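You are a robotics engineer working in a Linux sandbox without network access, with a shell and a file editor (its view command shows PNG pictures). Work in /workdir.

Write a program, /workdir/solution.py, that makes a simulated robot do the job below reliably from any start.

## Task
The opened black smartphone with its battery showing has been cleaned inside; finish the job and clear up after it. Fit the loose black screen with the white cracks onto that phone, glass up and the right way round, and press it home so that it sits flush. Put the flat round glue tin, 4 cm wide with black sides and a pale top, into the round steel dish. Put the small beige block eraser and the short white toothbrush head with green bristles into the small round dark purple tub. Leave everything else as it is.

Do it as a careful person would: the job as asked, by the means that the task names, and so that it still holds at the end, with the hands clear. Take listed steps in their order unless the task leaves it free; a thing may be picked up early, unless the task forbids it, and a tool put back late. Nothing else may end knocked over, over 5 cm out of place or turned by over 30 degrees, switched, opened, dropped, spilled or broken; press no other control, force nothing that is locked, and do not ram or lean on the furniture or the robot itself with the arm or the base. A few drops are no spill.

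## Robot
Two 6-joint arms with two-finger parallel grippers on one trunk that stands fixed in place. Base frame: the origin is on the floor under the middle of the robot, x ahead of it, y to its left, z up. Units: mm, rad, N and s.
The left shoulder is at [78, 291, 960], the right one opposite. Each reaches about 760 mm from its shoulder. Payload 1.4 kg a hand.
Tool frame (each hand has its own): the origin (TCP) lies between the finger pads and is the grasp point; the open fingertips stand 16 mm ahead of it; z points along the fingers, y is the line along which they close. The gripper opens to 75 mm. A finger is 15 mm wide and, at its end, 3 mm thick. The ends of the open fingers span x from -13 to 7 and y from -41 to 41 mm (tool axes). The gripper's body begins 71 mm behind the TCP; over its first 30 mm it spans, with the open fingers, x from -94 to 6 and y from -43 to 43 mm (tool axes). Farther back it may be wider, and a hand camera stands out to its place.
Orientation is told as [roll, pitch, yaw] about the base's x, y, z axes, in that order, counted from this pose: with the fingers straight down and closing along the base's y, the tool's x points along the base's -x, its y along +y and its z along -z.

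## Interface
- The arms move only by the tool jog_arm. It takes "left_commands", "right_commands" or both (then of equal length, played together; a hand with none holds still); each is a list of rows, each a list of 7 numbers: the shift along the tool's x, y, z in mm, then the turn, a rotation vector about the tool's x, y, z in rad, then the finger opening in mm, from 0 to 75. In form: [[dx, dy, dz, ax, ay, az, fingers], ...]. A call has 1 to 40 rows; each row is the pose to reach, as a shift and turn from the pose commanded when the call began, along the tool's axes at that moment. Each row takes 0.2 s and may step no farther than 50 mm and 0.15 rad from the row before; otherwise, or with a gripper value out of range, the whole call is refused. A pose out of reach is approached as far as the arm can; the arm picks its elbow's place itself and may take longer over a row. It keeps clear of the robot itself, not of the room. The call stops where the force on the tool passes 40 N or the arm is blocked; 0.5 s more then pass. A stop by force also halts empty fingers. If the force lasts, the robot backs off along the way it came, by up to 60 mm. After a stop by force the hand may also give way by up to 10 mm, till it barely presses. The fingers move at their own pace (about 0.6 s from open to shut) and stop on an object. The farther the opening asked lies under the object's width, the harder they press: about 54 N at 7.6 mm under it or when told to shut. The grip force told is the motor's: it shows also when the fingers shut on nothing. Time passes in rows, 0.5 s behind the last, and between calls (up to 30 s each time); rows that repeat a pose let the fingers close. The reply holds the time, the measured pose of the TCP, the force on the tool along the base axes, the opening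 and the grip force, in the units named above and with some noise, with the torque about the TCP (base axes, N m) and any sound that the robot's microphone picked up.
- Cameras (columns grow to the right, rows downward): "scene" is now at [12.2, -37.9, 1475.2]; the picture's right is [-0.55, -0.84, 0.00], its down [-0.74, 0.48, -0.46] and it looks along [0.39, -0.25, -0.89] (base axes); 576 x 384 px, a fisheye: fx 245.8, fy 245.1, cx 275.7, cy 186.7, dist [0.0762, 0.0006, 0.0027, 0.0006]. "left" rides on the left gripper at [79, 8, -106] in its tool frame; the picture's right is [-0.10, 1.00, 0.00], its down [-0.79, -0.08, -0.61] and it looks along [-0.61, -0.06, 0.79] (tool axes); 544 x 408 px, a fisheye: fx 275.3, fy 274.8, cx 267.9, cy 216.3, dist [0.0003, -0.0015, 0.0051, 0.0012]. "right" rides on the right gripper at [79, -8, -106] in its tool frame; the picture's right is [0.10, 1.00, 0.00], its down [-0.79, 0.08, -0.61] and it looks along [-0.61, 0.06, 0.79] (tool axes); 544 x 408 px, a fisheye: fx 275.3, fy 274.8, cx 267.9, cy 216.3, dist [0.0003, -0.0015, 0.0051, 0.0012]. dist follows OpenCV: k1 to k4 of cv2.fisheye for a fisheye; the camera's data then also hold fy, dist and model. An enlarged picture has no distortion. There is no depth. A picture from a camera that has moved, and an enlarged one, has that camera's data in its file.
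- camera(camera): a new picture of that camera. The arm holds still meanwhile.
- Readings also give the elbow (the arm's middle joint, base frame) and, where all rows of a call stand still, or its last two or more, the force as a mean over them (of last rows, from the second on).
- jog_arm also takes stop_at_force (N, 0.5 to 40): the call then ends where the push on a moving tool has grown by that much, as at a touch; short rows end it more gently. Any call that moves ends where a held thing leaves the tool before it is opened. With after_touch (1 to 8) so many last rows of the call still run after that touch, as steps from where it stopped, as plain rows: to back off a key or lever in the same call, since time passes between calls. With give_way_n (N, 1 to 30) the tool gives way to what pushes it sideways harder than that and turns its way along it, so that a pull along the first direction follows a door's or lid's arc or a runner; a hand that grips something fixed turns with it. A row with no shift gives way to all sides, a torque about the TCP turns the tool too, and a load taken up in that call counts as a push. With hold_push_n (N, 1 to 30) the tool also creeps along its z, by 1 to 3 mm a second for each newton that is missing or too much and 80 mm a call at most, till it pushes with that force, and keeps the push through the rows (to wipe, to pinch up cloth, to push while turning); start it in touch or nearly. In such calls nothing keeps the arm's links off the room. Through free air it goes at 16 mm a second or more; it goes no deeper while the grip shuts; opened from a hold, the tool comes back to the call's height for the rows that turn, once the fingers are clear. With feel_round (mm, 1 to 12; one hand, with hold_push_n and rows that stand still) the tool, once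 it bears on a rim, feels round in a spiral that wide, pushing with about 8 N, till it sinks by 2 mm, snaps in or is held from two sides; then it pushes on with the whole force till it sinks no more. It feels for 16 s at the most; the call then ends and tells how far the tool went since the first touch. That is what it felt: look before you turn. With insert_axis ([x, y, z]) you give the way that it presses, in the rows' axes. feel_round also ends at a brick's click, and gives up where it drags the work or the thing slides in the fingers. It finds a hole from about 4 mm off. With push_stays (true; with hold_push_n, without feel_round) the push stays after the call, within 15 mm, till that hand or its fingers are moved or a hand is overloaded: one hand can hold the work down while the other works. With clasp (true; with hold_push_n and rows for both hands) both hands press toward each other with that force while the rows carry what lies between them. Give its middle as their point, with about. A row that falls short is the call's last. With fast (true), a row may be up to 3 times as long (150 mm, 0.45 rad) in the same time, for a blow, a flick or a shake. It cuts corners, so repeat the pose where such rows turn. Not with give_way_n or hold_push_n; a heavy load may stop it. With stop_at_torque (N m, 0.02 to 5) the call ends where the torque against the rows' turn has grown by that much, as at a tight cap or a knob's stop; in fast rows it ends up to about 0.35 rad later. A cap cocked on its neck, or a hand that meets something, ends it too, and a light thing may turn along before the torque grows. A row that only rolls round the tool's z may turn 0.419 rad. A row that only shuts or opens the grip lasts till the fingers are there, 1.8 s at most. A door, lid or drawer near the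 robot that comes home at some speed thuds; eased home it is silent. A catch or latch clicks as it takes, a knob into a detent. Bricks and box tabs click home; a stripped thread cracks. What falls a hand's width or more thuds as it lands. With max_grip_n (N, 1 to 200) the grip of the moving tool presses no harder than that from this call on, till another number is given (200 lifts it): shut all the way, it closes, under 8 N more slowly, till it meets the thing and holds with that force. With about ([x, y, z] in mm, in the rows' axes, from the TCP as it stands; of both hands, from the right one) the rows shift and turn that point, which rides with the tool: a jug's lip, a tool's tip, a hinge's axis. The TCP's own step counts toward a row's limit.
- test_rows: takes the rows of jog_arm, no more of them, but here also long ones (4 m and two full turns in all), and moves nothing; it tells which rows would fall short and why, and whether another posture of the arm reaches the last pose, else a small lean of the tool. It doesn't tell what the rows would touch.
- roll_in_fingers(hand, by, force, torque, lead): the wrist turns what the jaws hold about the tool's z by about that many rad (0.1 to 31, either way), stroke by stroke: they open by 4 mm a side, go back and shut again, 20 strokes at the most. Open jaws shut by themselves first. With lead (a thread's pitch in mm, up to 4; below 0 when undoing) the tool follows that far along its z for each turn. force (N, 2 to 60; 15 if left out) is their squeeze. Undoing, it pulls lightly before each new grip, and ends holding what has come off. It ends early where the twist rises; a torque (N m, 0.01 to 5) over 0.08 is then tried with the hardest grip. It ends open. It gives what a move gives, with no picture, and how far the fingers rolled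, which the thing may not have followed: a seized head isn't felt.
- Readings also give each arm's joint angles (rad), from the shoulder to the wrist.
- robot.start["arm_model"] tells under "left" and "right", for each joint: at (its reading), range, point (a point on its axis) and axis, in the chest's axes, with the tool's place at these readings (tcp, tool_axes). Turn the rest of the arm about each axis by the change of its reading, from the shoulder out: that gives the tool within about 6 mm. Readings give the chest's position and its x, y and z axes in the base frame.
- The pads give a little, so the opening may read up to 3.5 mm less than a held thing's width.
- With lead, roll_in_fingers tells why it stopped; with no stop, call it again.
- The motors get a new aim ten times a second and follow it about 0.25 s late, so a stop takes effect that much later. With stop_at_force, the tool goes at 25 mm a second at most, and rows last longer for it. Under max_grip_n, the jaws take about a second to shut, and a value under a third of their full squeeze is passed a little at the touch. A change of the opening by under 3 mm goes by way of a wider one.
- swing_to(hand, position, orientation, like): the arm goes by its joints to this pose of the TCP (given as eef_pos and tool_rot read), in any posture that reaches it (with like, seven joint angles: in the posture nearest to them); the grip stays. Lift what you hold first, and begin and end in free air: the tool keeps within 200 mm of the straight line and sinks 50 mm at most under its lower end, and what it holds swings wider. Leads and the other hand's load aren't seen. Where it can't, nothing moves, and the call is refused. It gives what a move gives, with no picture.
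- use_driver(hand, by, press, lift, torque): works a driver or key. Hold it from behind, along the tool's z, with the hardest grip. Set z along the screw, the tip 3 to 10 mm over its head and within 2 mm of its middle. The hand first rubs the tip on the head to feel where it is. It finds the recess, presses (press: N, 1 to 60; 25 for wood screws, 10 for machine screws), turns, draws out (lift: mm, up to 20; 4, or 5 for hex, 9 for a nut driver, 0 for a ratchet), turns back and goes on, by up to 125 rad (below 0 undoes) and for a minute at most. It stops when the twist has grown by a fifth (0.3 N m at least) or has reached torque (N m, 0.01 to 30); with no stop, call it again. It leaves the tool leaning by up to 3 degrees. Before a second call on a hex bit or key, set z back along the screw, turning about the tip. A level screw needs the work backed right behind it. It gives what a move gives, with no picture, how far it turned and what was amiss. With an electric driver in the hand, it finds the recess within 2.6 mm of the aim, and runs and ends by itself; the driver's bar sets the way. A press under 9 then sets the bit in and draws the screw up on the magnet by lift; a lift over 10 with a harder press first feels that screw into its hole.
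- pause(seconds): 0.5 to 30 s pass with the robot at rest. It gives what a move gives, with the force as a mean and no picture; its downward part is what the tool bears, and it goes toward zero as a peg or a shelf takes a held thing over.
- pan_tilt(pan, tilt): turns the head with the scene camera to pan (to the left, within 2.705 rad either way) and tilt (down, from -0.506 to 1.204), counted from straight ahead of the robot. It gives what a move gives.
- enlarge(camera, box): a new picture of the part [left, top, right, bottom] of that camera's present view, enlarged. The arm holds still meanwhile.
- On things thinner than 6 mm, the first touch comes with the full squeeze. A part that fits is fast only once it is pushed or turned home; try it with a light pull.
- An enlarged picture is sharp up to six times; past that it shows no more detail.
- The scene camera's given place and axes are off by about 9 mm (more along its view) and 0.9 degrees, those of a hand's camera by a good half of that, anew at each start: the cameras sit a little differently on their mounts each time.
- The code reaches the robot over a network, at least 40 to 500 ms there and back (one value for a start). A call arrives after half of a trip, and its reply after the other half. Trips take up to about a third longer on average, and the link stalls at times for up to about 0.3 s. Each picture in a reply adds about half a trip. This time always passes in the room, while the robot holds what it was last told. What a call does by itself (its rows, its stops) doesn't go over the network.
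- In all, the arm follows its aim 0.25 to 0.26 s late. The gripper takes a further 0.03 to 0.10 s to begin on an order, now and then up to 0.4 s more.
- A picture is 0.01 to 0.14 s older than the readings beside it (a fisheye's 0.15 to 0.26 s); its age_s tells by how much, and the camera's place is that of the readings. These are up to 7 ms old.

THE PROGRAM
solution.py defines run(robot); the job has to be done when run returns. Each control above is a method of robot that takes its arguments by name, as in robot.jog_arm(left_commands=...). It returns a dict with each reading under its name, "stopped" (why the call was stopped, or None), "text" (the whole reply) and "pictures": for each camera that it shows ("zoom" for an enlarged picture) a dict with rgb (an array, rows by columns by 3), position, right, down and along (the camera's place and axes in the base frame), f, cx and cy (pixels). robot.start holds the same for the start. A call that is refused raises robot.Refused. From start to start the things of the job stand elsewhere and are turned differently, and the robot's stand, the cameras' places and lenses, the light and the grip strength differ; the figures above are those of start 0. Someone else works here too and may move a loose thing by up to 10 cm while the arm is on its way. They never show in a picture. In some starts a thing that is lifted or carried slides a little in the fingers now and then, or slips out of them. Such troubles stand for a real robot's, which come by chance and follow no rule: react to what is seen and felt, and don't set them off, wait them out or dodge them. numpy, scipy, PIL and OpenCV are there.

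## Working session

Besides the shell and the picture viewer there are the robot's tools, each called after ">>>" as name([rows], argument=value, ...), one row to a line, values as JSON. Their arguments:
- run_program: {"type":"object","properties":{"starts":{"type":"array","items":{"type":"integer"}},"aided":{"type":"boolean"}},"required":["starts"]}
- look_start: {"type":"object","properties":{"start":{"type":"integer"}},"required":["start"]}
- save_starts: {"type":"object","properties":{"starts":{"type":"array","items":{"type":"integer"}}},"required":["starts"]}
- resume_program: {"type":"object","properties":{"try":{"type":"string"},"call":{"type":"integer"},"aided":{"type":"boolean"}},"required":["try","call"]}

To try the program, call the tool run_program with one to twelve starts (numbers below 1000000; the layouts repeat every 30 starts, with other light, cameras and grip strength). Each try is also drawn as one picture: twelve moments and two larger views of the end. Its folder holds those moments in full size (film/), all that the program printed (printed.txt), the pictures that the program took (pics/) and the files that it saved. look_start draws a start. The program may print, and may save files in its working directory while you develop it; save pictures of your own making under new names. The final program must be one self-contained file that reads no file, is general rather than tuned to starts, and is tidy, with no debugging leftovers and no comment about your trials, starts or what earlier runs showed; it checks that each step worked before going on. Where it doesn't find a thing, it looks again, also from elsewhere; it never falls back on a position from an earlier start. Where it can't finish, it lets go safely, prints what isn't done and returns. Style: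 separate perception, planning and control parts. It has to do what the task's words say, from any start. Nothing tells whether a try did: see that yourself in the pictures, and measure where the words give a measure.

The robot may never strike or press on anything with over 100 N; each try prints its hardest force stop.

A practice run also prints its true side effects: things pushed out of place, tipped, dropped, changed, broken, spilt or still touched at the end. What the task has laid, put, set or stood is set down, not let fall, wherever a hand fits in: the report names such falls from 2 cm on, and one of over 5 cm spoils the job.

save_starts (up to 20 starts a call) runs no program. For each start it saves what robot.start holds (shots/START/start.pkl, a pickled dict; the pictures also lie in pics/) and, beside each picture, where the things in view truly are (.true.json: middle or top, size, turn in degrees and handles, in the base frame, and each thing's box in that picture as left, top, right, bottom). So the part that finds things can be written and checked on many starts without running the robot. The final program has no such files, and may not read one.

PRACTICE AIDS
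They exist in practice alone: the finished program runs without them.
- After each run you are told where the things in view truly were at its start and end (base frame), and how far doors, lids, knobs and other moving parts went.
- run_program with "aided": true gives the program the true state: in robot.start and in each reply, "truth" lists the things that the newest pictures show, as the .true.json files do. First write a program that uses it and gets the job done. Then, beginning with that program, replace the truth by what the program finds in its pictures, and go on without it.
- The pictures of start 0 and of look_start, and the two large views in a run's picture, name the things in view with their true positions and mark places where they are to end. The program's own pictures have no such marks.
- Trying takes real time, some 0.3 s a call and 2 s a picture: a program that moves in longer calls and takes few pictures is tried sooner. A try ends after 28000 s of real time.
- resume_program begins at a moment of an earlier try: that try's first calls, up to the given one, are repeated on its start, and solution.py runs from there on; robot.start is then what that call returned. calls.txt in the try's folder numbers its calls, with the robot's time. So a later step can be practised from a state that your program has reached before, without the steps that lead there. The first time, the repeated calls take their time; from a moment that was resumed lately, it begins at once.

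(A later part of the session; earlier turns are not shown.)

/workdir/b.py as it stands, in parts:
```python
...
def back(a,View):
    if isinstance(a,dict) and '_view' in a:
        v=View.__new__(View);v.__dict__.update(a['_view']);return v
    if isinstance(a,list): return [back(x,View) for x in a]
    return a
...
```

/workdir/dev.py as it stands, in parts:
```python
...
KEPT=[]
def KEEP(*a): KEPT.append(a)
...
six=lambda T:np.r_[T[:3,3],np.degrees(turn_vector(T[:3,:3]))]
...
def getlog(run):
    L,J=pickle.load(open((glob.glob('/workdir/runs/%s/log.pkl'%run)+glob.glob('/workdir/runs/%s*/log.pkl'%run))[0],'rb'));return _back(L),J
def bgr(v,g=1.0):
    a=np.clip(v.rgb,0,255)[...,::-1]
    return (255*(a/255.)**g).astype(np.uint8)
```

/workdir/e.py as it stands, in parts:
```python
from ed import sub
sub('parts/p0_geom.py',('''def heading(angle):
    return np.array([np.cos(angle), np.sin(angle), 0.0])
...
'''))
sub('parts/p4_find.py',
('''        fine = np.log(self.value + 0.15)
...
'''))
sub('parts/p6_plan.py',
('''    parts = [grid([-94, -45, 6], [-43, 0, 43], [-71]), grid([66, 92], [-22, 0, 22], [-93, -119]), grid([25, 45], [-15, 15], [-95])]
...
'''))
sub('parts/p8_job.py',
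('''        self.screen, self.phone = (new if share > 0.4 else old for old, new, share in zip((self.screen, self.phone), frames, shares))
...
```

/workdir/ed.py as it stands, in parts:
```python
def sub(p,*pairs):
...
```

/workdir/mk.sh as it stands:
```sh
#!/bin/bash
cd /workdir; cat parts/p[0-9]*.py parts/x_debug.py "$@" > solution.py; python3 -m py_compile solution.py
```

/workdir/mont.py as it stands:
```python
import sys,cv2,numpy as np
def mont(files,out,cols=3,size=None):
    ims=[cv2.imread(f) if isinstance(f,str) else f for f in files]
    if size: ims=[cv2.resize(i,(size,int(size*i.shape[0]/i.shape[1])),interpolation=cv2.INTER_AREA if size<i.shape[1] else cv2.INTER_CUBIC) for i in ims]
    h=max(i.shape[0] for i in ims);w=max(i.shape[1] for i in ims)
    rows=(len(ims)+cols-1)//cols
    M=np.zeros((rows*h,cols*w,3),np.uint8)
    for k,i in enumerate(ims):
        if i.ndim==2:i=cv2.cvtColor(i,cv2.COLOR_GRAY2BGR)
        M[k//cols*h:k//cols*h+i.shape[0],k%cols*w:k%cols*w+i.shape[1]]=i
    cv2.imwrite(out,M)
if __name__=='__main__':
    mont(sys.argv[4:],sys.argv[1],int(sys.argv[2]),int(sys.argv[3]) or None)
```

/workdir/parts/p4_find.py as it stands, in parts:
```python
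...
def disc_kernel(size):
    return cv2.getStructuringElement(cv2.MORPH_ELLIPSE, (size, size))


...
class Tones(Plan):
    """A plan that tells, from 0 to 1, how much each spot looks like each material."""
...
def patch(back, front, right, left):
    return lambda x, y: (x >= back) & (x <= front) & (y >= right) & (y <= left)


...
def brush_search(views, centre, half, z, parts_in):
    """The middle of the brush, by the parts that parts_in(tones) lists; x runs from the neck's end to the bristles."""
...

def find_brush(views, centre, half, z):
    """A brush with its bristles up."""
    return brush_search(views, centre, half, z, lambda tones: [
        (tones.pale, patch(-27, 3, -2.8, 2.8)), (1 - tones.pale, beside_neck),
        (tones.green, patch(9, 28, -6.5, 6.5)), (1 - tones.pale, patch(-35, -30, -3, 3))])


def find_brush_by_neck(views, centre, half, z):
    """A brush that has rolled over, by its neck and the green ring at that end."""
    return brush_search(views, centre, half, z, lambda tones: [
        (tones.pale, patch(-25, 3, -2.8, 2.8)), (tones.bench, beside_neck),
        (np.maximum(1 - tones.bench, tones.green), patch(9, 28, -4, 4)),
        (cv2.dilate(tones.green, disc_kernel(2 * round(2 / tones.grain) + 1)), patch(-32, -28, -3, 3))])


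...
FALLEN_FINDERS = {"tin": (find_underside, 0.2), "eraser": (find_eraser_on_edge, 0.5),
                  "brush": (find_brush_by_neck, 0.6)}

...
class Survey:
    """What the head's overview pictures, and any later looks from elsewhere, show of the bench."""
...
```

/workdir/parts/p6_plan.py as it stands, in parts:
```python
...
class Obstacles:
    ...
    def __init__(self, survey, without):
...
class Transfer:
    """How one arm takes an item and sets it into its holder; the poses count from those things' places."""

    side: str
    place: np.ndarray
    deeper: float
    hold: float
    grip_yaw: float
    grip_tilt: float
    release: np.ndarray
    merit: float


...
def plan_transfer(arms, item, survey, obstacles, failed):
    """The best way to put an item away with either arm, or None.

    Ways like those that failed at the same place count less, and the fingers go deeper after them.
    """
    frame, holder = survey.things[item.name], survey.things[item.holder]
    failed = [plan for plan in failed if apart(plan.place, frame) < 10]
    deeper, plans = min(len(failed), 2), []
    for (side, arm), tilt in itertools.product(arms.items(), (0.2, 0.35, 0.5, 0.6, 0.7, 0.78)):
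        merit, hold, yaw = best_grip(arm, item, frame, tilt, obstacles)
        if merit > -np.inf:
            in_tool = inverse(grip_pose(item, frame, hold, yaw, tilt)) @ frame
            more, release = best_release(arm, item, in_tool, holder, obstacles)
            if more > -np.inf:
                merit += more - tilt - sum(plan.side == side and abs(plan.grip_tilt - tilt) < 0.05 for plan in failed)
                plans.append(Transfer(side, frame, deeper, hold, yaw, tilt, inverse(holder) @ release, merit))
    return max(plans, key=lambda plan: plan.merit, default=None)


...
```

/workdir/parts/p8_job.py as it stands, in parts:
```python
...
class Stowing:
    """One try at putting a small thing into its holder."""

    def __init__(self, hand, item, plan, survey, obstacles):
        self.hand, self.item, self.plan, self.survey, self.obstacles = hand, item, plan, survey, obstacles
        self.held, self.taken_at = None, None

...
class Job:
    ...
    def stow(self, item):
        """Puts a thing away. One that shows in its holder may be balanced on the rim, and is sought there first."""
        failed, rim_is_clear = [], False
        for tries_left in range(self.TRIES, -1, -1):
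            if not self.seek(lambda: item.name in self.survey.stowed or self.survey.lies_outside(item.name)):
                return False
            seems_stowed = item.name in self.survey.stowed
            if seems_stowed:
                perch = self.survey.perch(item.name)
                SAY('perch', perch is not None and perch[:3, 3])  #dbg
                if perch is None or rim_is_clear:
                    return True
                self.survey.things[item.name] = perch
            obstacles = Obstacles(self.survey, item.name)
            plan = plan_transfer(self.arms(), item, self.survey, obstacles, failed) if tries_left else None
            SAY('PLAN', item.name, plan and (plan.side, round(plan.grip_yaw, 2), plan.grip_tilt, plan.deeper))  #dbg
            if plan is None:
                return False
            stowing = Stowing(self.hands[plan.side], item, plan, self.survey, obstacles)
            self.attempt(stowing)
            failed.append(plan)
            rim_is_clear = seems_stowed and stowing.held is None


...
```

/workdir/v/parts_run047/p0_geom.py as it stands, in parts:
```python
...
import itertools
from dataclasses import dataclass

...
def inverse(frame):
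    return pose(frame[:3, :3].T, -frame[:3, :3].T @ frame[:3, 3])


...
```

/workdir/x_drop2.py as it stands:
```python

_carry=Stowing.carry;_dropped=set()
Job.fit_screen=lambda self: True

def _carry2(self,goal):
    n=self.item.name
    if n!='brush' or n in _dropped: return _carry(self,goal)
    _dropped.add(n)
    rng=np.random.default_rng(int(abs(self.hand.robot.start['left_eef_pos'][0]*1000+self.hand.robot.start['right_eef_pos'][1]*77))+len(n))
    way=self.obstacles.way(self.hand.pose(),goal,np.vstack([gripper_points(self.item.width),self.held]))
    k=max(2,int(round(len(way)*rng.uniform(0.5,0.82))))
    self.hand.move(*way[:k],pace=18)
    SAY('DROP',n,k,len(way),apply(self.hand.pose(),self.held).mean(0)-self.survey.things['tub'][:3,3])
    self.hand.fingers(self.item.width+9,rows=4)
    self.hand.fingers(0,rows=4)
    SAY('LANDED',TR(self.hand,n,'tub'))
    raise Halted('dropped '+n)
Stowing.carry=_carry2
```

View /workdir/v/m.png

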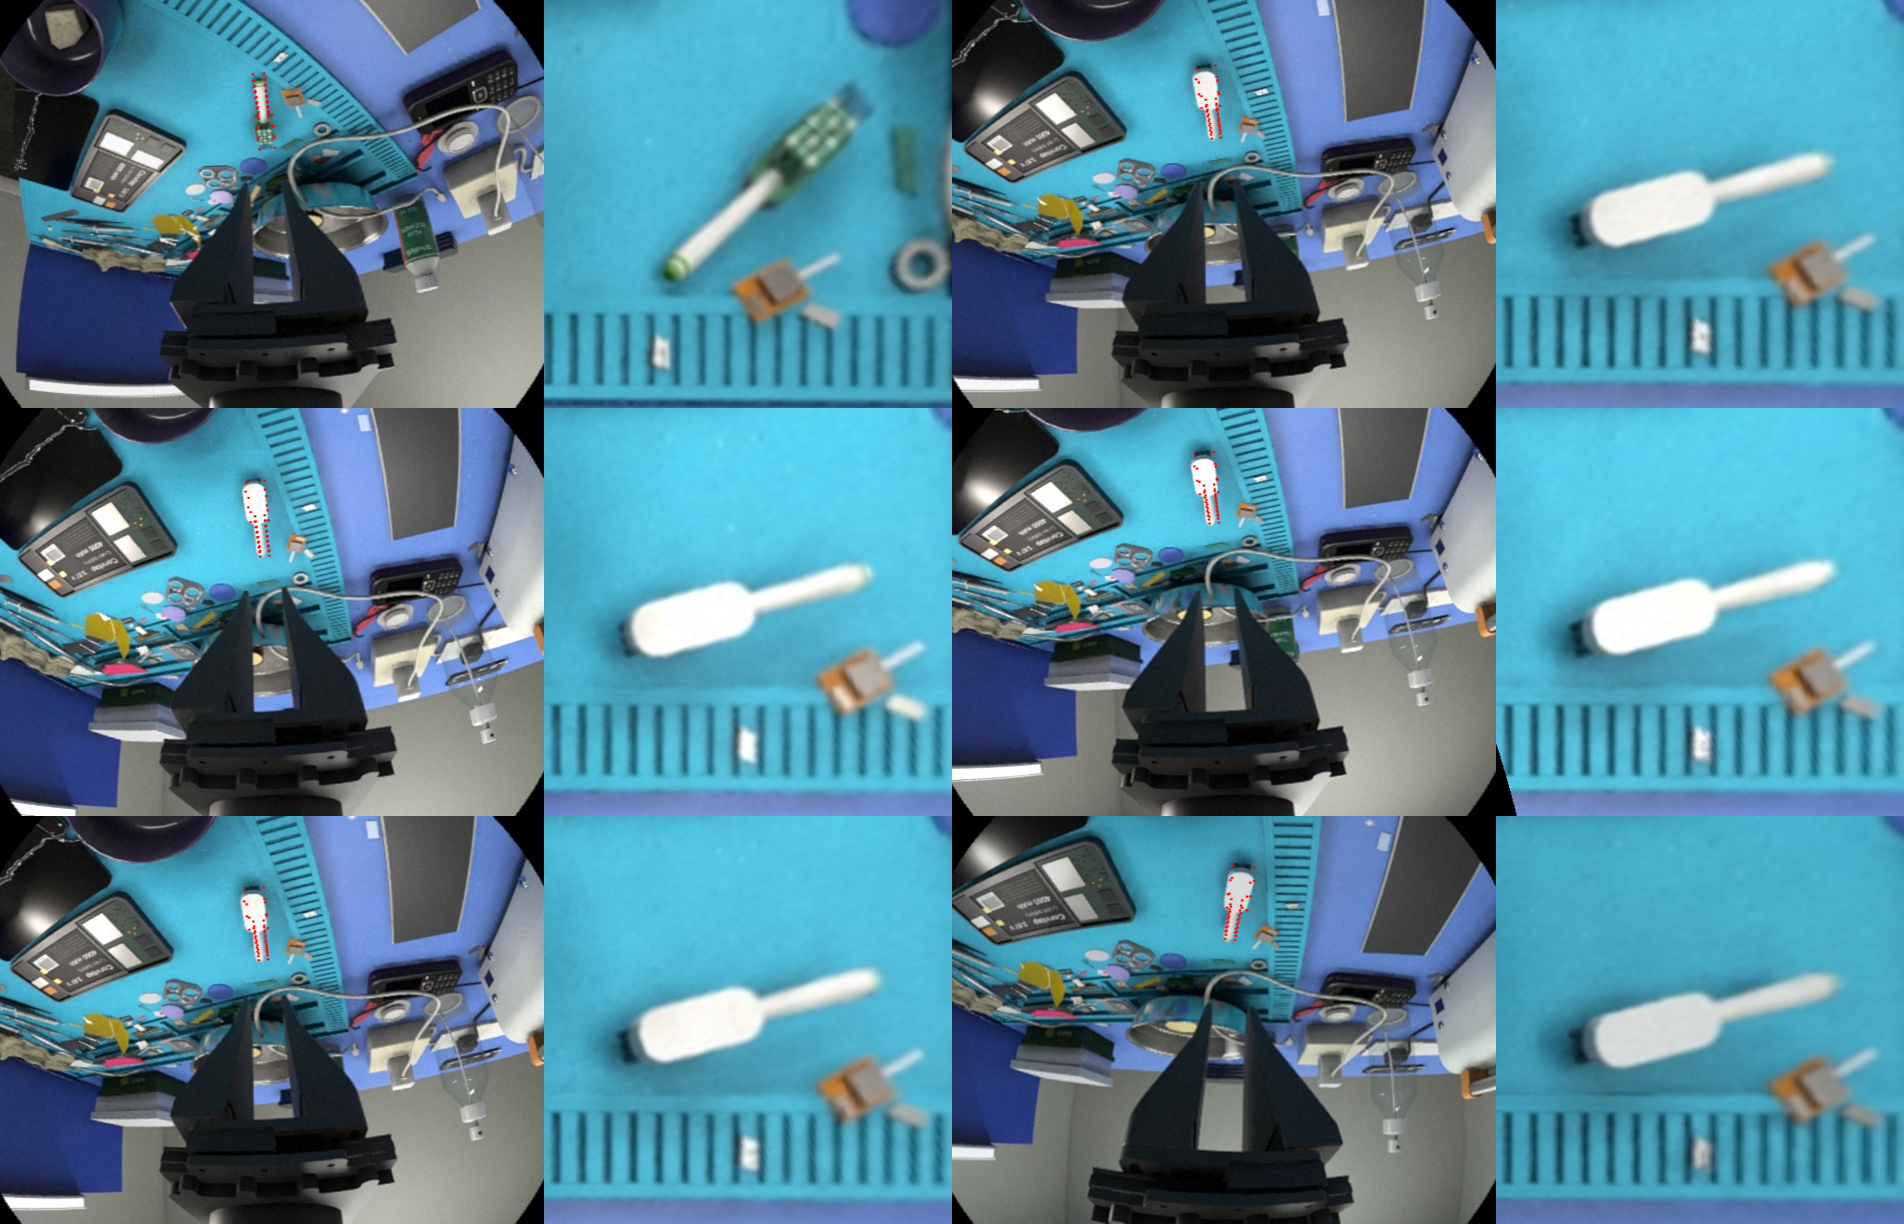

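```bash
cd /workdir && cp -r parts v/parts_run050 && python3 - <<'E'
from ed import sub
sub('parts/p4_find.py',
('''def find_brush_by_neck(views, centre, half, z):
    """A brush that has rolled over, by its neck and the green ring at that end."""
    return brush_search(views, centre, half, z, lambda tones: [
        (tones.pale, patch(-25, 3, -2.8, 2.8)), (tones.bench, beside_neck),
        (np.maximum(1 - tones.bench, tones.green), patch(9, 28, -4, 4)),
        (cv2.dilate(tones.green, disc_kernel(2 * round(2 / tones.grain) + 1)), patch(-32, -28, -3, 3))])
''','''def find_rolled_brush(views, centre, half, z):
    """A brush that has rolled over, by its neck and either the green ring at that end or its broad white back."""
    by_ring = brush_search(views, centre, half, z, lambda tones: [
        (tones.pale, patch(-25, 3, -2.8, 2.8)), (tones.bench, beside_neck),
        (np.maximum(1 - tones.bench, tones.green), patch(9, 28, -4, 4)),
        (cv2.dilate(tones.green, disc_kernel(2 * round(2 / tones.grain) + 1)), patch(-32, -28, -3, 3))])
    by_back = brush_search(views, centre, half, z, lambda tones: [
        (tones.pale, patch(-25, 3, -2.8, 2.8)), (tones.bench, beside_neck), (tones.pale, patch(6, 29, -5, 5)),
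        (1 - tones.pale, beside_head), (1 - tones.pale, patch(-38, -34, -3, 3)), (1 - tones.pale, patch(34, 38, -5, 5))])
    KEEP('find', 'by_back', None, by_back[1])  #dbg
    return max(by_ring, by_back, key=lambda found: found[1])
'''),
('''def find_brush(views, centre, half, z):''','''def beside_head(x, y):
    return patch(8, 28, 9, 12)(x, np.abs(y))


def find_brush(views, centre, half, z):'''),
('(find_brush_by_neck, 0.6)','(find_rolled_brush, 0.6)'))
E
cat > t30.py <<'E'
from dev import *
import os
for run in sorted(glob.glob('runs/0[345]*/log.pkl')):
    name=run.split('/')[1]
    if int(name[:3])<int(sys.argv[1]): continue
    try: L,J=getlog(name)
    except Exception as e: continue
    out=[]
    for e in L:
        if e[0] in('sight','close') and e[1]=='brush':
            v=e[2];m=e[4]
            f,s=find_brush([v],m[:3,3],55,766.5)
            if s>0.5: continue
            del KEPT[:]
            g,t=find_rolled_brush([v],m[:3,3],55,766.5)
            out.append('%s %.2f r%.2f b%.2f d%s'%(e[0][0],s,t,KEPT[-1][3],np.round(six(inverse(m)@g)[[0,1,5]]).astype(int)))
    if out: print(name,' | '.join(out))
E
python3 t30.py 30
```

```text
030_start0 s 0.43 r0.20 b0.17 d[ -18    2 -178] | c 0.44 r0.20 b0.19 d[ -16   -2 -176]
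030_start2 c 0.23 r0.08 b0.08 d[ 56   9 168]
030_start7 c 0.49 r0.98 b0.26 d[ 5 -1  0]
037_start10 s 0.26 r0.50 b0.50 d[-10  -6  10] | s 0.25 r0.51 b0.51 d[-11  -6  10] | s 0.33 r0.91 b0.65 d[ 9 -4  4] | c 0.32 r0.83 b0.59 d[10 -1  0]
037_start14 c 0.38 r0.97 b0.30 d[ 9 -3  0]
037_start2 s 0.41 r0.55 b0.55 d[-3 -3  2]
037_start7 s 0.38 r0.95 b0.27 d[ 7 -1  2] | c 0.37 r0.97 b0.28 d[ 5 -1  0] | s 0.41 r0.96 b0.29 d[ 7 -2  2] | c 0.28 r0.98 b0.28 d[ 6 -1  0]
039_start50 s 0.10 r0.08 b0.07 d[-48 -57 150]
049_start6 s 0.20 r0.24 b0.24 d[ -3 -44  -4] | s 0.20 r0.23 b0.23 d[ -1 -44  -6]
050_start10 s 0.00 r0.98 b0.98 d[-4  2 -2] | s 0.00 r0.97 b0.97 d[ 0  2 -2] | s 0.09 r0.98 b0.98 d[-4  2 -2] | s 0.00 r0.98 b0.98 d[-4  2 -2] | s 0.00 r0.98 b0.98 d[-4  1  0] | s 0.00 r0.98 b0.98 d[-3  2 -2] | s 0.02 r0.98 b0.98 d[ 0  2 -2] | s 0.09 r0.99 b0.99 d[-4  2 -2] | s 0.00 r0.99 b0.99 d[-4  2 -2] | s 0.00 r0.98 b0.98 d[-4  1 -2] | s 0.02 r0.98 b0.98 d[ 0  2 -2]
050_start12 s 0.44 r0.90 b0.25 d[ 4 -2  0] | c 0.36 r0.87 b0.26 d[ 5 -3  0]
050_start14 s 0.36 r0.55 b0.55 d[-1  0  0] | c 0.40 r0.35 b0.35 d[3 2 6]
```

```bash
cd /workdir && cat > t31.py <<'E'
from dev import *
for run in sorted(glob.glob('runs/0[345]*/log.pkl')):
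    name=run.split('/')[1]
    if int(name[:3])<int(sys.argv[1]): continue
    try: L,J=getlog(name)
    except Exception as e: continue
    T=[e for e in L if e[0]=='tiles']
    if not T: continue
    del KEPT[:]
    t0=time.time()
    g,t=find_rolled_brush(T[-1][1],Survey.CENTRE,Survey.HALF,766.5)
    print(name,'r%.2f b%.2f'%(t,KEPT[-1][3]),six(g)[[0,1,5]].round(),round(time.time()-t0,1),end=' | ')
E
python3 t31.py 42
```

```text
042_start60 r0.61 b0.45 [ 516. -174. -150.] 3.2 | 042_start61 r0.64 b0.36 [ 545. -190. -150.] 3.2 | 043_start34 r0.61 b0.45 [ 509. -238. -150.] 3.2 | 043_start5 r0.63 b0.44 [ 503. -138. -150.] 3.2 | 043_start60 r0.61 b0.46 [ 515. -174. -150.] 3.2 | 043_start61 r0.62 b0.47 [ 528. -184. -150.] 3.2 | 044_start70 r0.61 b0.39 [ 503. -223. -150.] 3.2 | 044_start71 r0.61 b0.44 [ 508. -172. -150.] 3.2 | 044_start74 r0.61 b0.45 [ 521. -174. -148.] 3.2 | 044_start76 r0.59 b0.42 [ 512. -235. -150.] 3.2 | 044_start77 r0.60 b0.44 [ 521. -249. -150.] 3.1 | 044_start79 r0.61 b0.40 [ 525. -194. -148.] 3.1 | 044_start80 r0.60 b0.41 [ 485. -170. -148.] 3.2 | 045_start72 r0.62 b0.44 [ 505. -198. -150.] 3.3 | 045_start73 r0.59 b0.41 [ 495. -247. -150.] 3.3 | 045_start75 r0.63 b0.49 [ 514. -135. -150.] 3.2 | 045_start78 r0.63 b0.39 [ 521. -192. -150.] 3.2 | 045_start81 r0.60 b0.40 [ 453. -190. -148.] 3.2 | 045_start82 r0.59 b0.43 [ 510. -180. -150.] 3.2 | 048_start0 r0.61 b0.46 [ 499. -177. -150.] 3.3 | 048_start2 r0.62 b0.45 [ 466. -185. -150.] 3.3 | 048_start4 r0.62 b0.46 [ 518. -254. -148.] 3.4 | 048_start5 r0.63 b0.45 [ 502. -138. -150.] 3.4 | 049_start1 r0.63 b0.48 [ 530. -174. -150.] 3.3 | 049_start3 r0.60 b0.46 [ 520. -186. -148.] 3.3 | 049_start6 r0.74 b0.43 [443.  45.  96.] 3.3 | 049_start7 r0.62 b0.44 [ 494. -221. -148.] 3.2 | 049_start8 r0.64 b0.46 [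 445. -188. -150.] 3.2 | 049_start9 r0.62 b0.43 [ 438. -186. -148.] 3.2 | 050_start10 r0.98 b0.98 [478.  54. 164.] 3.3 | 050_start11 r0.62 b0.46 [ 511. -176. -150.] 3.4 | 050_start12 r0.60 b0.41 [ 503. -174. -150.] 3.4 | 050_start13 r0.60 b0.40 [ 519. -216. -148.] 3.4 | 050_start14 r0.62 b0.45 [ 521. -180. -150.] 3.3 | 050_start6 r0.62 b0.43 [ 507. -207. -150.] 3.2 | 
```

```bash
cd /workdir && awk 'length>120 && !/#dbg/ {print FILENAME": "FNR}' parts/p[0-9]*.py; ./mk.sh x_drop2.py
```

```text
parts/p4_find.py: 353
```

>>> run_program(starts=[10,15,16,17,18,19], aided=true)

```text
start 10: the program ran to its end; ended at 295 s after 129 calls; force stops 0; side effects: none; picture: runs/051_start10/film.png
truly, at the start (base frame, mm): cracked phone middle [459.0, -94.0, 766.0], turned -93.0 degrees; UV glue tin middle [465.0, 45.0, 768.0], turned -90.0 degrees; screw dish top [658.0, -15.0, 784.0], turned -90.0 degrees; rubber eraser middle [581.0, -105.0, 773.0], turned -90.0 degrees; screw tub middle [380.0, 44.0, 781.0], turned -8.0 degrees; toothbrush head middle [523.0, 44.0, 769.0], turned -43.0 degrees; cracked screen middle [383.0, -90.0, 765.0], turned -92.0 degrees; tape wad middle [391.0, 242.0, 761.0], turned -90.0 degrees; steel spatula middle [408.0, -254.0, 765.0], turned 54.0 degrees; phone battery middle [458.0, -104.0, 766.0], turned -93.0 degrees; black tweezers arm middle [446.0, -249.0, 767.0], turned to 3.0 degrees (shut 3.0, open 0.0); backlight panel middle [476.0, 175.0, 761.0], turned -177.0 degrees; black tweezers middle [453.0, -245.0, 764.0], turned 29.0 degrees; glue crumb middle [397.0, -319.0, 764.0], turned -90.0 degrees; glue syringe plunger middle [467.0, -258.0, 766.0], slid to 0.0 (shut 0.0, open 19.0); laminator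 power switch middle [347.0, 375.0, 809.0], turned to -12.0 degrees (shut -12.0, open 12.0)
truly, at the end (base frame, mm): cracked phone middle [459.0, -94.0, 766.0], turned -93.0 degrees; UV glue tin middle [642.0, -23.0, 790.0], turned -126.0 degrees; screw dish top [658.0, -15.0, 784.0], turned -90.0 degrees; rubber eraser middle [379.0, 44.0, 773.0], turned -60.0 degrees; screw tub middle [380.0, 44.0, 781.0], turned -8.0 degrees; toothbrush head middle [378.0, 51.0, 784.0], turned -47.0 degrees; laminator lid middle [486.0, 402.0, 861.0], turned to -0.0 degrees (shut 0.0, open 100.0); vacuum laminator middle [485.0, 402.0, 806.0], turned -90.0 degrees; tape wad middle [391.0, 242.0, 761.0], turned -90.0 degrees; contact strip middle [388.0, 229.0, 760.0], turned -90.0 degrees; contact strip middle [394.0, 227.0, 760.0], turned -90.0 degrees; glue crumb middle [397.0, -319.0, 764.0], turned -90.0 degrees; data plug middle [391.0, -381.0, 768.0], turned 165.0 degrees; steel spatula middle [408.0, -254.0, 765.0], turned 54.0 degrees; flux syringe plunger middle [437.0, -340.0, 766.0], slid to 0.0 (shut 0.0, open 19.0); abrasive pad middle [408.0, -413.0, 767.0], turned -91.0 degrees
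truly, parts that move: black tweezers arm turns from 3 (shut) to 0 (open) degrees: 3 at the start, 3 to 3 on the way, 3 at the end; glue syringe plunger slides from 0 (shut) to 19 (open) mm: 0 at the start, 0 to 0 on the way, 0 at the end; laminator power switch turns from -12 (shut) to 12 (open) degrees: -12 at the start, -12 to -12 on the way, -12 at the end; flux syringe plunger slides from 0 (shut) to 19 (open) mm: 0 at the start, 0 to 0 on the way, 0 at the end; laminator lid turns from 0 (shut) to 100 (open) degrees: -0 at the start, -0 to -0 on the way, -0 at the end; laminator start button slides from 0 (shut) to 2 (open) mm: -0 at the start, -0 to -0 on the way, -0 at the end; three key slides from 0 (shut) to 1 (open) mm: -0 at the start, -0 to -0 on the way, -0 at the end; six key slides from 0 (shut) to 1 (open) mm: -0 at the start, -0 to -0 on the way, -0 at the end
Starting over: the tin has moved
Starting over: dropped brush
The job is done.

start 15: the program ran to its end; ended at 285 s after 131 calls; force stops 0; side effects: none; picture: runs/051_start15/film.png
truly, at the start (base frame, mm): cracked phone middle [459.0, 6.0, 766.0], turned -93.0 degrees; UV glue tin middle [458.0, 146.0, 768.0], turned -3.0 degrees; screw dish top [658.0, 85.0, 784.0], turned -90.0 degrees; rubber eraser middle [581.0, -5.0, 773.0], turned -90.0 degrees; screw tub middle [390.0, 149.0, 780.0], turned -90.0 degrees; toothbrush head middle [523.0, 144.0, 769.0], turned -43.0 degrees; cracked screen middle [383.0, 10.0, 765.0], turned -92.0 degrees; steel spatula middle [408.0, -154.0, 765.0], turned 54.0 degrees; black tweezers arm middle [446.0, -149.0, 767.0], turned to 3.0 degrees (shut 3.0, open 0.0); glue crumb middle [397.0, -219.0, 764.0], turned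 -90.0 degrees; black tweezers middle [453.0, -145.0, 764.0], turned 29.0 degrees; phone battery middle [458.0, -4.0, 766.0], turned -93.0 degrees; flux syringe plunger middle [437.0, -240.0, 766.0], slid to 0.0 (shut 0.0, open 19.0); glue syringe middle [499.0, -139.0, 766.0], turned -150.0 degrees; data plug middle [391.0, -281.0, 768.0], turned 165.0 degrees; tape wad middle [391.0, 342.0, 761.0], turned -90.0 degrees
truly, at the end (base frame, mm): cracked phone middle [459.0, 6.0, 766.0], turned -93.0 degrees; UV glue tin middle [642.0, 98.0, 790.0], turned 23.0 degrees; screw dish top [658.0, 85.0, 784.0], turned -90.0 degrees; rubber eraser middle [372.0, 153.0, 773.0], turned -111.0 degrees; screw tub middle [388.0, 148.0, 780.0], turned -90.0 degrees; toothbrush head middle [382.0, 157.0, 787.0], turned -20.0 degrees; laminator lid middle [486.0, 502.0, 861.0], turned to -0.0 degrees (shut 0.0, open 100.0); data plug middle [391.0, -281.0, 768.0], turned 165.0 degrees; contact strip middle [388.0, 329.0, 760.0], turned -90.0 degrees; contact strip middle [394.0, 327.0, 760.0], turned -90.0 degrees; tape wad middle [391.0, 342.0, 761.0], turned -90.0 degrees; abrasive pad middle [408.0, -313.0, 767.0], turned -91.0 degrees; glue crumb middle [397.0, -219.0, 764.0], turned -90.0 degrees; flux syringe plunger middle [437.0, -240.0, 766.0], slid to 0.0 (shut 0.0, open 19.0); film tab middle [447.0, 236.0, 760.0], turned -90.0 degrees; steel tweezers arm middle [463.0, -258.0, 767.0], turned to 3.0 degrees (shut 3.0, open 0.0)
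truly, parts that move: black tweezers arm turns from 3 (shut) to 0 (open) degrees: 3 at the start, 3 to 3 on the way, 3 at the end; flux syringe plunger slides from 0 (shut) to 19 (open) mm: 0 at the start, 0 to 0 on the way, 0 at the end; laminator power switch turns from -12 (shut) to 12 (open) degrees: -12 at the start, -12 to -12 on the way, -12 at the end; laminator lid turns from 0 (shut) to 100 (open) degrees: -0 at the start, -0 to -0 on the way, -0 at the end; laminator start button slides from 0 (shut) to 2 (open) mm: -0 at the start, -0 to -0 on the way, -0 at the end; steel tweezers arm turns from 3 (shut) to 0 (open) degrees: 3 at the start, 3 to 3 on the way, 3 at the end; glue syringe plunger slides from 0 (shut) to 19 (open) mm: 0 at the start, 0 to 0 on the way, 0 at the end
Starting over: the brush has moved
Starting over: dropped brush
The job is done.

start 16: the program ran to its end; ended at 370 s after 149 calls; force stops 0; side effects: none; picture: runs/051_start16/film.png
truly, at the start (base frame, mm): cracked phone middle [459.0, -94.0, 766.0], turned -93.0 degrees; UV glue tin middle [455.0, 47.0, 768.0], turned -90.0 degrees; screw dish top [658.0, -15.0, 784.0], turned -90.0 degrees; rubber eraser middle [581.0, -105.0, 773.0], turned -90.0 degrees; screw tub middle [387.0, 40.0, 781.0], turned -2.0 degrees; toothbrush head middle [523.0, 44.0, 769.0], turned -43.0 degrees; cracked screen middle [383.0, -90.0, 765.0], turned -92.0 degrees; tape wad middle [391.0, 242.0, 761.0], turned -90.0 degrees; phone battery middle [458.0, -104.0, 766.0], turned -93.0 degrees; steel spatula middle [408.0, -254.0, 765.0], turned 54.0 degrees; black tweezers arm middle [446.0, -249.0, 767.0], turned to 3.0 degrees (shut 3.0, open 0.0);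 black tweezers middle [453.0, -245.0, 764.0], turned 29.0 degrees; backlight panel middle [476.0, 175.0, 761.0], turned -177.0 degrees; laminator power switch middle [347.0, 375.0, 809.0], turned to -12.0 degrees (shut -12.0, open 12.0); glue syringe plunger middle [467.0, -258.0, 766.0], slid to 0.0 (shut 0.0, open 19.0); glue crumb middle [397.0, -319.0, 764.0], turned -90.0 degrees
truly, at the end (base frame, mm): cracked phone middle [459.0, -94.0, 766.0], turned -93.0 degrees; UV glue tin middle [637.0, -28.0, 790.0], turned -94.0 degrees; screw dish top [658.0, -15.0, 784.0], turned -90.0 degrees; rubber eraser middle [388.0, 41.0, 773.0], turned -65.0 degrees; screw tub middle [387.0, 39.0, 781.0], turned -1.0 degrees; toothbrush head middle [385.0, 41.0, 784.0], turned -53.0 degrees; laminator lid middle [486.0, 402.0, 861.0], turned to -0.0 degrees (shut 0.0, open 100.0); glue crumb middle [397.0, -319.0, 764.0], turned -90.0 degrees; data plug middle [391.0, -381.0, 768.0], turned 165.0 degrees; steel spatula middle [408.0, -254.0, 765.0], turned 54.0 degrees; vacuum laminator middle [485.0, 402.0, 806.0], turned -90.0 degrees; tape wad middle [391.0, 242.0, 761.0], turned -90.0 degrees; contact strip middle [388.0, 229.0, 760.0], turned -90.0 degrees; contact strip middle [394.0, 227.0, 760.0], turned -90.0 degrees; flux syringe plunger middle [437.0, -340.0, 766.0], slid to 0.0 (shut 0.0, open 19.0); black tweezers arm middle [446.0, -249.0, 767.0], turned to 3.0 degrees (shut 3.0, open 0.0)
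truly, parts that move: black tweezers arm turns from 3 (shut) to 0 (open) degrees: 3 at the start, 3 to 3 on the way, 3 at the end; laminator power switch turns from -12 (shut) to 12 (open) degrees: -12 at the start, -12 to -12 on the way, -12 at the end; glue syringe plunger slides from 0 (shut) to 19 (open) mm: 0 at the start, 0 to 0 on the way, 0 at the end; flux syringe plunger slides from 0 (shut) to 19 (open) mm: 0 at the start, 0 to 0 on the way, 0 at the end; laminator lid turns from 0 (shut) to 100 (open) degrees: -0 at the start, -0 to -0 on the way, -0 at the end; laminator start button slides from 0 (shut) to 2 (open) mm: -0 at the start, -0 to -0 on the way, -0 at the end; three key slides from 0 (shut) to 1 (open) mm: -0 at the start, -0 to -0 on the way, -0 at the end; six key slides from 0 (shut) to 1 (open) mm: -0 at the start, -0 to -0 on the way, -0 at the end
Starting over: dropped brush
Starting over: something is in the way
Starting over: something is in the way
The job is done.

start 17: the program ran to its end; ended at 303 s after 144 calls; force stops 0; side effects: none; picture: runs/051_start17/film.png
truly, at the start (base frame, mm): cracked phone middle [459.0, -94.0, 766.0], turned -93.0 degrees; UV glue tin middle [465.0, 45.0, 768.0], turned -90.0 degrees; screw dish top [658.0, -15.0, 784.0], turned -90.0 degrees; rubber eraser middle [581.0, -105.0, 773.0], turned -90.0 degrees; screw tub middle [390.0, 49.0, 780.0], turned -90.0 degrees; toothbrush head middle [523.0, 44.0, 769.0], turned -43.0 degrees; cracked screen middle [383.0, -90.0, 765.0], turned -92.0 degrees; tape wad middle [391.0, 242.0, 761.0], turned -90.0 degrees; phone battery middle [458.0, -104.0, 766.0], turned -93.0 degrees; steel spatula middle [408.0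, -254.0, 765.0], turned 54.0 degrees; black tweezers arm middle [446.0, -249.0, 767.0], turned to 3.0 degrees (shut 3.0, open 0.0); black tweezers middle [453.0, -245.0, 764.0], turned 29.0 degrees; backlight panel middle [476.0, 175.0, 761.0], turned -177.0 degrees; laminator power switch middle [347.0, 375.0, 809.0], turned to -12.0 degrees (shut -12.0, open 12.0); glue syringe plunger middle [467.0, -258.0, 766.0], slid to 0.0 (shut 0.0, open 19.0); glue crumb middle [397.0, -319.0, 764.0], turned -90.0 degrees
truly, at the end (base frame, mm): cracked phone middle [459.0, -94.0, 766.0], turned -93.0 degrees; UV glue tin middle [642.0, -24.0, 790.0], turned -105.0 degrees; screw dish top [658.0, -15.0, 784.0], turned -90.0 degrees; rubber eraser middle [386.0, 43.0, 772.0], turned -55.0 degrees; screw tub middle [390.0, 49.0, 780.0], turned -90.0 degrees; toothbrush head middle [391.0, 49.0, 783.0], turned -154.0 degrees; laminator lid middle [486.0, 402.0, 861.0], turned to -0.0 degrees (shut 0.0, open 100.0); glue crumb middle [397.0, -319.0, 764.0], turned -90.0 degrees; data plug middle [391.0, -381.0, 768.0], turned 165.0 degrees; steel spatula middle [408.0, -254.0, 765.0], turned 54.0 degrees; flux syringe plunger middle [437.0, -340.0, 766.0], slid to 0.0 (shut 0.0, open 19.0); vacuum laminator middle [485.0, 402.0, 806.0], turned -90.0 degrees; tape wad middle [391.0, 242.0, 761.0], turned -90.0 degrees; black tweezers arm middle [446.0, -249.0, 767.0], turned to 3.0 degrees (shut 3.0, open 0.0); abrasive pad middle [408.0, -413.0, 767.0], turned -91.0 degrees; contact strip middle [388.0, 229.0, 760.0], turned -90.0 degrees
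truly, parts that move: black tweezers arm turns from 3 (shut) to 0 (open) degrees: 3 at the start, 3 to 3 on the way, 3 at the end; laminator power switch turns from -12 (shut) to 12 (open) degrees: -12 at the start, -12 to -12 on the way, -12 at the end; glue syringe plunger slides from 0 (shut) to 19 (open) mm: 0 at the start, 0 to 0 on the way, 0 at the end; flux syringe plunger slides from 0 (shut) to 19 (open) mm: 0 at the start, 0 to 0 on the way, 0 at the end; laminator lid turns from 0 (shut) to 100 (open) degrees: -0 at the start, -0 to -0 on the way, -0 at the end; laminator start button slides from 0 (shut) to 2 (open) mm: -0 at the start, -0 to -0 on the way, -0 at the end; three key slides from 0 (shut) to 1 (open) mm: -0 at the start, -0 to -0 on the way, -0 at the end
Starting over: dropped brush
Starting over: stopped in row 10 (left hand): the held thing left the tool; the commanded pose is now the measured one
The job is done.

start 18: the program ran to its end; ended at 294 s after 139 calls; force stops 0; side effects: none; picture: runs/051_start18/film.png
truly, at the start (base frame, mm): cracked phone middle [459.0, -44.0, 766.0], turned -93.0 degrees; UV glue tin middle [465.0, 95.0, 768.0], turned -90.0 degrees; screw dish top [658.0, 35.0, 784.0], turned -90.0 degrees; rubber eraser middle [581.0, -55.0, 773.0], turned -90.0 degrees; screw tub middle [383.0, 92.0, 781.0], turned 170.0 degrees; toothbrush head middle [523.0, 94.0, 769.0], turned -43.0 degrees; abrasive pad middle [408.0, -363.0, 767.0], turned -91.0 degrees; data plug middle [391.0, -330.0, 768.0], turned 165.0 degrees; cracked screen middle [383.0, -40.0, 765.0], turned -92.0 degrees; tape wad middle [391.0, 292.0, 761.0], turned -90.0 degrees; backlight panel middle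 [476.0, 225.0, 761.0], turned -177.0 degrees; charging port flex middle [534.0, 116.0, 766.0], turned -118.0 degrees; glue crumb middle [397.0, -269.0, 764.0], turned -90.0 degrees; back film middle [469.0, -346.0, 766.0], turned -90.0 degrees; flux syringe plunger middle [437.0, -290.0, 766.0], slid to 0.0 (shut 0.0, open 19.0); phone battery middle [458.0, -54.0, 766.0], turned -93.0 degrees
truly, at the end (base frame, mm): cracked phone middle [459.0, -44.0, 766.0], turned -93.0 degrees; UV glue tin middle [639.0, 42.0, 790.0], turned -160.0 degrees; screw dish top [658.0, 35.0, 784.0], turned -90.0 degrees; rubber eraser middle [385.0, 91.0, 773.0], turned -65.0 degrees; screw tub middle [383.0, 92.0, 781.0], turned 170.0 degrees; toothbrush head middle [474.0, 44.0, 769.0], turned 169.0 degrees; laminator lid middle [486.0, 452.0, 861.0], turned to -0.0 degrees (shut 0.0, open 100.0); tape wad middle [391.0, 292.0, 761.0], turned -90.0 degrees; data plug middle [391.0, -330.0, 768.0], turned 165.0 degrees; glue crumb middle [397.0, -269.0, 764.0], turned -90.0 degrees; abrasive pad middle [408.0, -363.0, 767.0], turned -91.0 degrees; flux syringe plunger middle [437.0, -290.0, 766.0], slid to 0.0 (shut 0.0, open 19.0); steel spatula middle [408.0, -204.0, 765.0], turned 54.0 degrees; vacuum laminator middle [485.0, 452.0, 806.0], turned -90.0 degrees; steel tweezers arm middle [463.0, -308.0, 767.0], turned to 3.0 degrees (shut 3.0, open 0.0)
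truly, parts that move: flux syringe plunger slides from 0 (shut) to 19 (open) mm: 0 at the start, 0 to 0 on the way, 0 at the end; steel tweezers arm turns from 3 (shut) to 0 (open) degrees: 3 at the start, 3 to 3 on the way, 3 at the end; laminator power switch turns from -12 (shut) to 12 (open) degrees: -12 at the start, -12 to -12 on the way, -12 at the end; laminator lid turns from 0 (shut) to 100 (open) degrees: -0 at the start, -0 to -0 on the way, -0 at the end; laminator start button slides from 0 (shut) to 2 (open) mm: -0 at the start, -0 to -0 on the way, -0 at the end; black tweezers arm turns from 3 (shut) to 0 (open) degrees: 3 at the start, 3 to 3 on the way, 3 at the end; glue syringe plunger slides from 0 (shut) to 19 (open) mm: 0 at the start, 0 to 0 on the way, 0 at the end
Starting over: the tin has moved
Starting over: stopped in row 11 (right hand): the held thing left the tool; the commanded pose is now the measured one
Starting over: dropped brush
Not done: the brush is not in the tub

start 19: the program ran to its end; ended at 295 s after 133 calls; force stops 0; side effects: none; picture: runs/051_start19/film.png
truly, at the start (base frame, mm): cracked phone middle [459.0, -44.0, 766.0], turned -93.0 degrees; UV glue tin middle [465.0, 95.0, 768.0], turned -90.0 degrees; screw dish top [658.0, 35.0, 784.0], turned -90.0 degrees; rubber eraser middle [581.0, -55.0, 773.0], turned -90.0 degrees; screw tub middle [390.0, 99.0, 780.0], turned -90.0 degrees; toothbrush head middle [523.0, 94.0, 769.0], turned -43.0 degrees; tape wad middle [391.0, 292.0, 761.0], turned -90.0 degrees; backlight panel middle [476.0, 225.0, 761.0], turned -177.0 degrees; cracked screen middle [383.0, -40.0, 765.0], turned -92.0 degrees; charging port flex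 middle [534.0, 116.0, 766.0], turned -118.0 degrees; steel spatula middle [408.0, -204.0, 765.0], turned 54.0 degrees; phone battery middle [458.0, -54.0, 766.0], turned -93.0 degrees; black tweezers arm middle [446.0, -199.0, 767.0], turned to 3.0 degrees (shut 3.0, open 0.0); black tweezers middle [453.0, -195.0, 764.0], turned 29.0 degrees; laminator power switch middle [347.0, 425.0, 809.0], turned to -12.0 degrees (shut -12.0, open 12.0); glue crumb middle [397.0, -269.0, 764.0], turned -90.0 degrees
truly, at the end (base frame, mm): cracked phone middle [459.0, -44.0, 766.0], turned -93.0 degrees; UV glue tin middle [645.0, 40.0, 790.0], turned -64.0 degrees; screw dish top [658.0, 35.0, 784.0], turned -90.0 degrees; rubber eraser middle [391.0, 98.0, 773.0], turned -60.0 degrees; screw tub middle [390.0, 100.0, 780.0], turned -90.0 degrees; toothbrush head middle [390.0, 109.0, 779.0], turned 152.0 degrees; laminator lid middle [486.0, 452.0, 861.0], turned to -0.0 degrees (shut 0.0, open 100.0); tape wad middle [391.0, 292.0, 761.0], turned -90.0 degrees; contact strip middle [388.0, 279.0, 760.0], turned -90.0 degrees; contact strip middle [394.0, 277.0, 760.0], turned -90.0 degrees; data plug middle [391.0, -331.0, 768.0], turned 165.0 degrees; glue crumb middle [397.0, -269.0, 764.0], turned -90.0 degrees; abrasive pad middle [408.0, -363.0, 767.0], turned -91.0 degrees; flux syringe plunger middle [437.0, -290.0, 766.0], slid to 0.0 (shut 0.0, open 19.0); vacuum laminator middle [485.0, 452.0, 806.0], turned -90.0 degrees; steel spatula middle [408.0, -204.0, 765.0], turned 54.0 degrees
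truly, parts that move: black tweezers arm turns from 3 (shut) to 0 (open) degrees: 3 at the start, 3 to 3 on the way, 3 at the end; laminator power switch turns from -12 (shut) to 12 (open) degrees: -12 at the start, -12 to -12 on the way, -12 at the end; glue syringe plunger slides from 0 (shut) to 19 (open) mm: 0 at the start, 0 to 0 on the way, 0 at the end; flux syringe plunger slides from 0 (shut) to 19 (open) mm: 0 at the start, 0 to 0 on the way, 0 at the end; laminator lid turns from 0 (shut) to 100 (open) degrees: -0 at the start, -0 to -0 on the way, -0 at the end; laminator start button slides from 0 (shut) to 2 (open) mm: -0 at the start, -0 to -0 on the way, -0 at the end; steel tweezers arm turns from 3 (shut) to 0 (open) degrees: 3 at the start, 3 to 3 on the way, 3 at the end
Starting over: dropped brush
Starting over: stopped in row 11 (left hand): the held thing left the tool; the commanded pose is now the measured one
The job is done.
```

```bash
cd /workdir && sed -n '/DROP/,$p' runs/051_start18/say.txt | head -30; cat > t32.py <<'E'
from dev import *
L,J=getlog(sys.argv[1])
T=[e for e in L if e[0]=='tiles'][-1][1]
c=[float(a) for a in sys.argv[2:4]]
t=Tones(T,c,70,766.5,0.25)
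ims=[bgr(t)]+[cv2.cvtColor((255*x).astype(np.uint8),cv2.COLOR_GRAY2BGR) for x in (t.pale,t.green)]
cv2.imwrite('v/m.png',np.hstack(ims))
print(find_brush(T,c,60,766.5),find_rolled_brush(T,c,60,766.5),KEPT[-1])
E
python3 t32.py 051_start18 470 44
```

```text
DROP brush 11 15 [33.3  5.2 39.1]
LANDED brush=([474, 44, 769], 169, 0, [763, 776]) tub=([383, 92, 781], 170, 2, [763, 798])
HALTED dropped brush
SURVEY screen [382 -40 766  88] phone [458 -44 770  86] tin [660  42 774   0] eraser [388  90 772   0] brush [481  42 766 170] tub [383  90 797   0] dish [659  33 812   0]
  scores brush 0.80 brush 0.80 slab screen 0.80/0.99 slab phone 0.72/1.00 tin 0.88 eraser 0.50 brush 0.64 tub 0.62 dish 0.42 tin 0.83 in_eraser 1.48 in_brush 0.00 back 0.09
PLAN brush None
PLAN brush None
(array([[ -0.985,  -0.174,   0.   , 480.3  ],
       [  0.174,  -0.985,   0.   ,  41.6  ],
       [  0.   ,   0.   ,   1.   , 766.5  ],
       [  0.   ,   0.   ,   0.   ,   1.   ]]), 0.6383066773414612) (array([[ -0.99 ,  -0.139,   0.   , 476.2  ],
       [  0.139,  -0.99 ,   0.   ,  41.6  ],
       [  0.   ,   0.   ,   1.   , 766.5  ],
       [  0.   ,   0.   ,   0.   ,   1.   ]]), 0.5289315581321716) ('find', 'by_back', None, 0.3342609703540802)
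```

View /workdir/v/m.png

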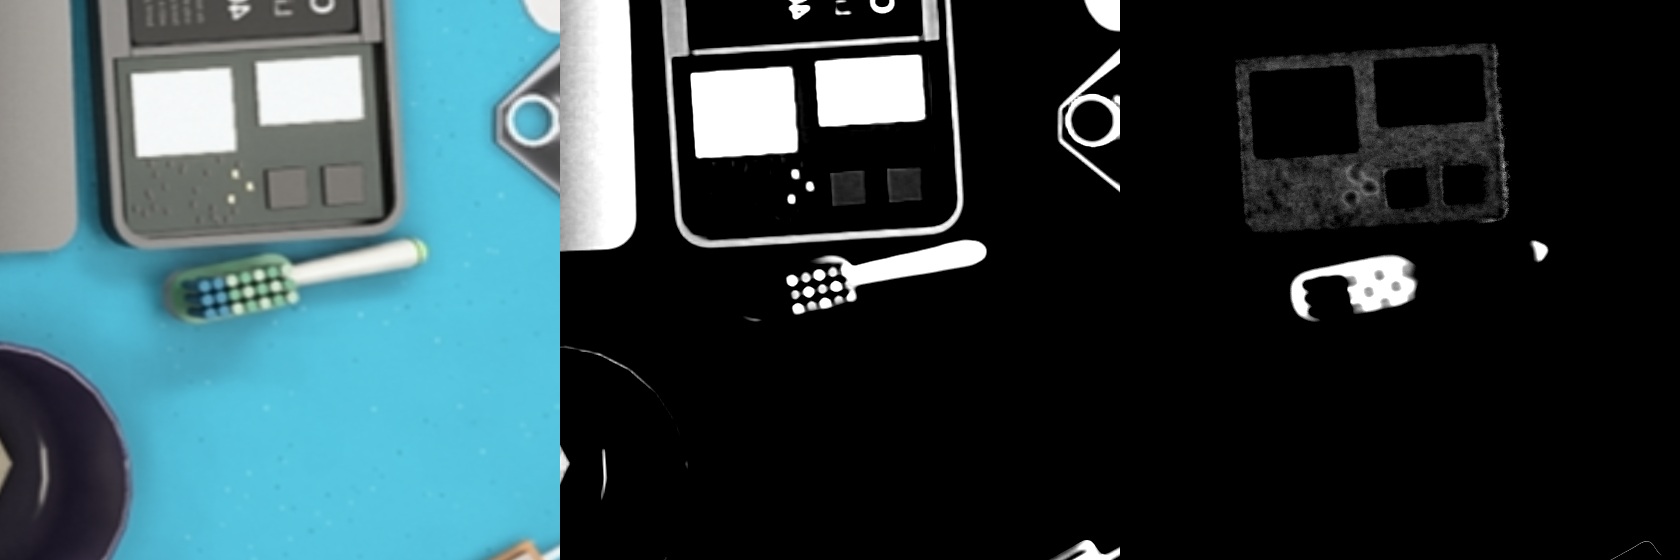

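```bash
cd /workdir && python3 - <<'E'
from ed import sub
sub('parts/p4_find.py',
('''        (1 - tones.pale, beside_head), (1 - tones.pale, patch(-38, -34, -3, 3)), (1 - tones.pale, patch(34, 38, -5, 5))])
''','''        (1 - tones.pale, beside_head), (1 - tones.pale, patch(-38, -34, -3, 3)),
        (1 - tones.pale, patch(34, 38, -5, 5))])
'''))
sub('parts/p0_geom.py',('from dataclasses import dataclass','from dataclasses import dataclass, replace'))
sub('parts/p6_plan.py',
('''    side: str
    place: np.ndarray
''','''    item: Item
    side: str
    place: np.ndarray
'''),
('''    Ways like those that failed at the same place count less, and the fingers go deeper after them.
    """''','''    Ways like those that failed at the same place count less, and the fingers go deeper after them.
    Where there is no room for the fingers, they open less.
    """'''),
('''                plans.append(Transfer(side, frame, deeper, hold, yaw, tilt, inverse(holder) @ release, merit))
''','''                plans.append(Transfer(item, side, frame, deeper, hold, yaw, tilt, inverse(holder) @ release, merit))
    if not plans and item.opening > item.width + 4:
        return plan_transfer(arms, replace(item, opening=max(item.opening - 4, item.width + 4)), survey, obstacles, failed)
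'''))
sub('parts/p8_job.py',
('''    def __init__(self, hand, item, plan, survey, obstacles):
        self.hand, self.item, self.plan, self.survey, self.obstacles = hand, item, plan, survey, obstacles
''','''    def __init__(self, hand, plan, survey, obstacles):
        self.hand, self.item, self.plan, self.survey, self.obstacles = hand, plan.item, plan, survey, obstacles
'''),
('Stowing(self.hands[plan.side], item, plan, self.survey, obstacles)','Stowing(self.hands[plan.side], plan, self.survey, obstacles)'),
("plan.grip_tilt, plan.deeper))  #dbg","plan.grip_tilt, plan.deeper, plan.hold, plan.item.opening))  #dbg"))
E
python3 - <<'E'
from ed import sub
sub('/workdir/parts/p6_plan.py',
('''        return plan_transfer(arms, replace(item, opening=max(item.opening - 4, item.width + 4)), survey, obstacles, failed)
''','''        narrower = replace(item, opening=max(item.opening - 4, item.width + 4))
        return plan_transfer(arms, narrower, survey, obstacles, failed)
'''))
E
awk 'length>120 && !/#dbg/ {print FILENAME": "FNR}' parts/p[0-9]*.py; ./mk.sh x_drop2.py
```

```text
(no output)
```

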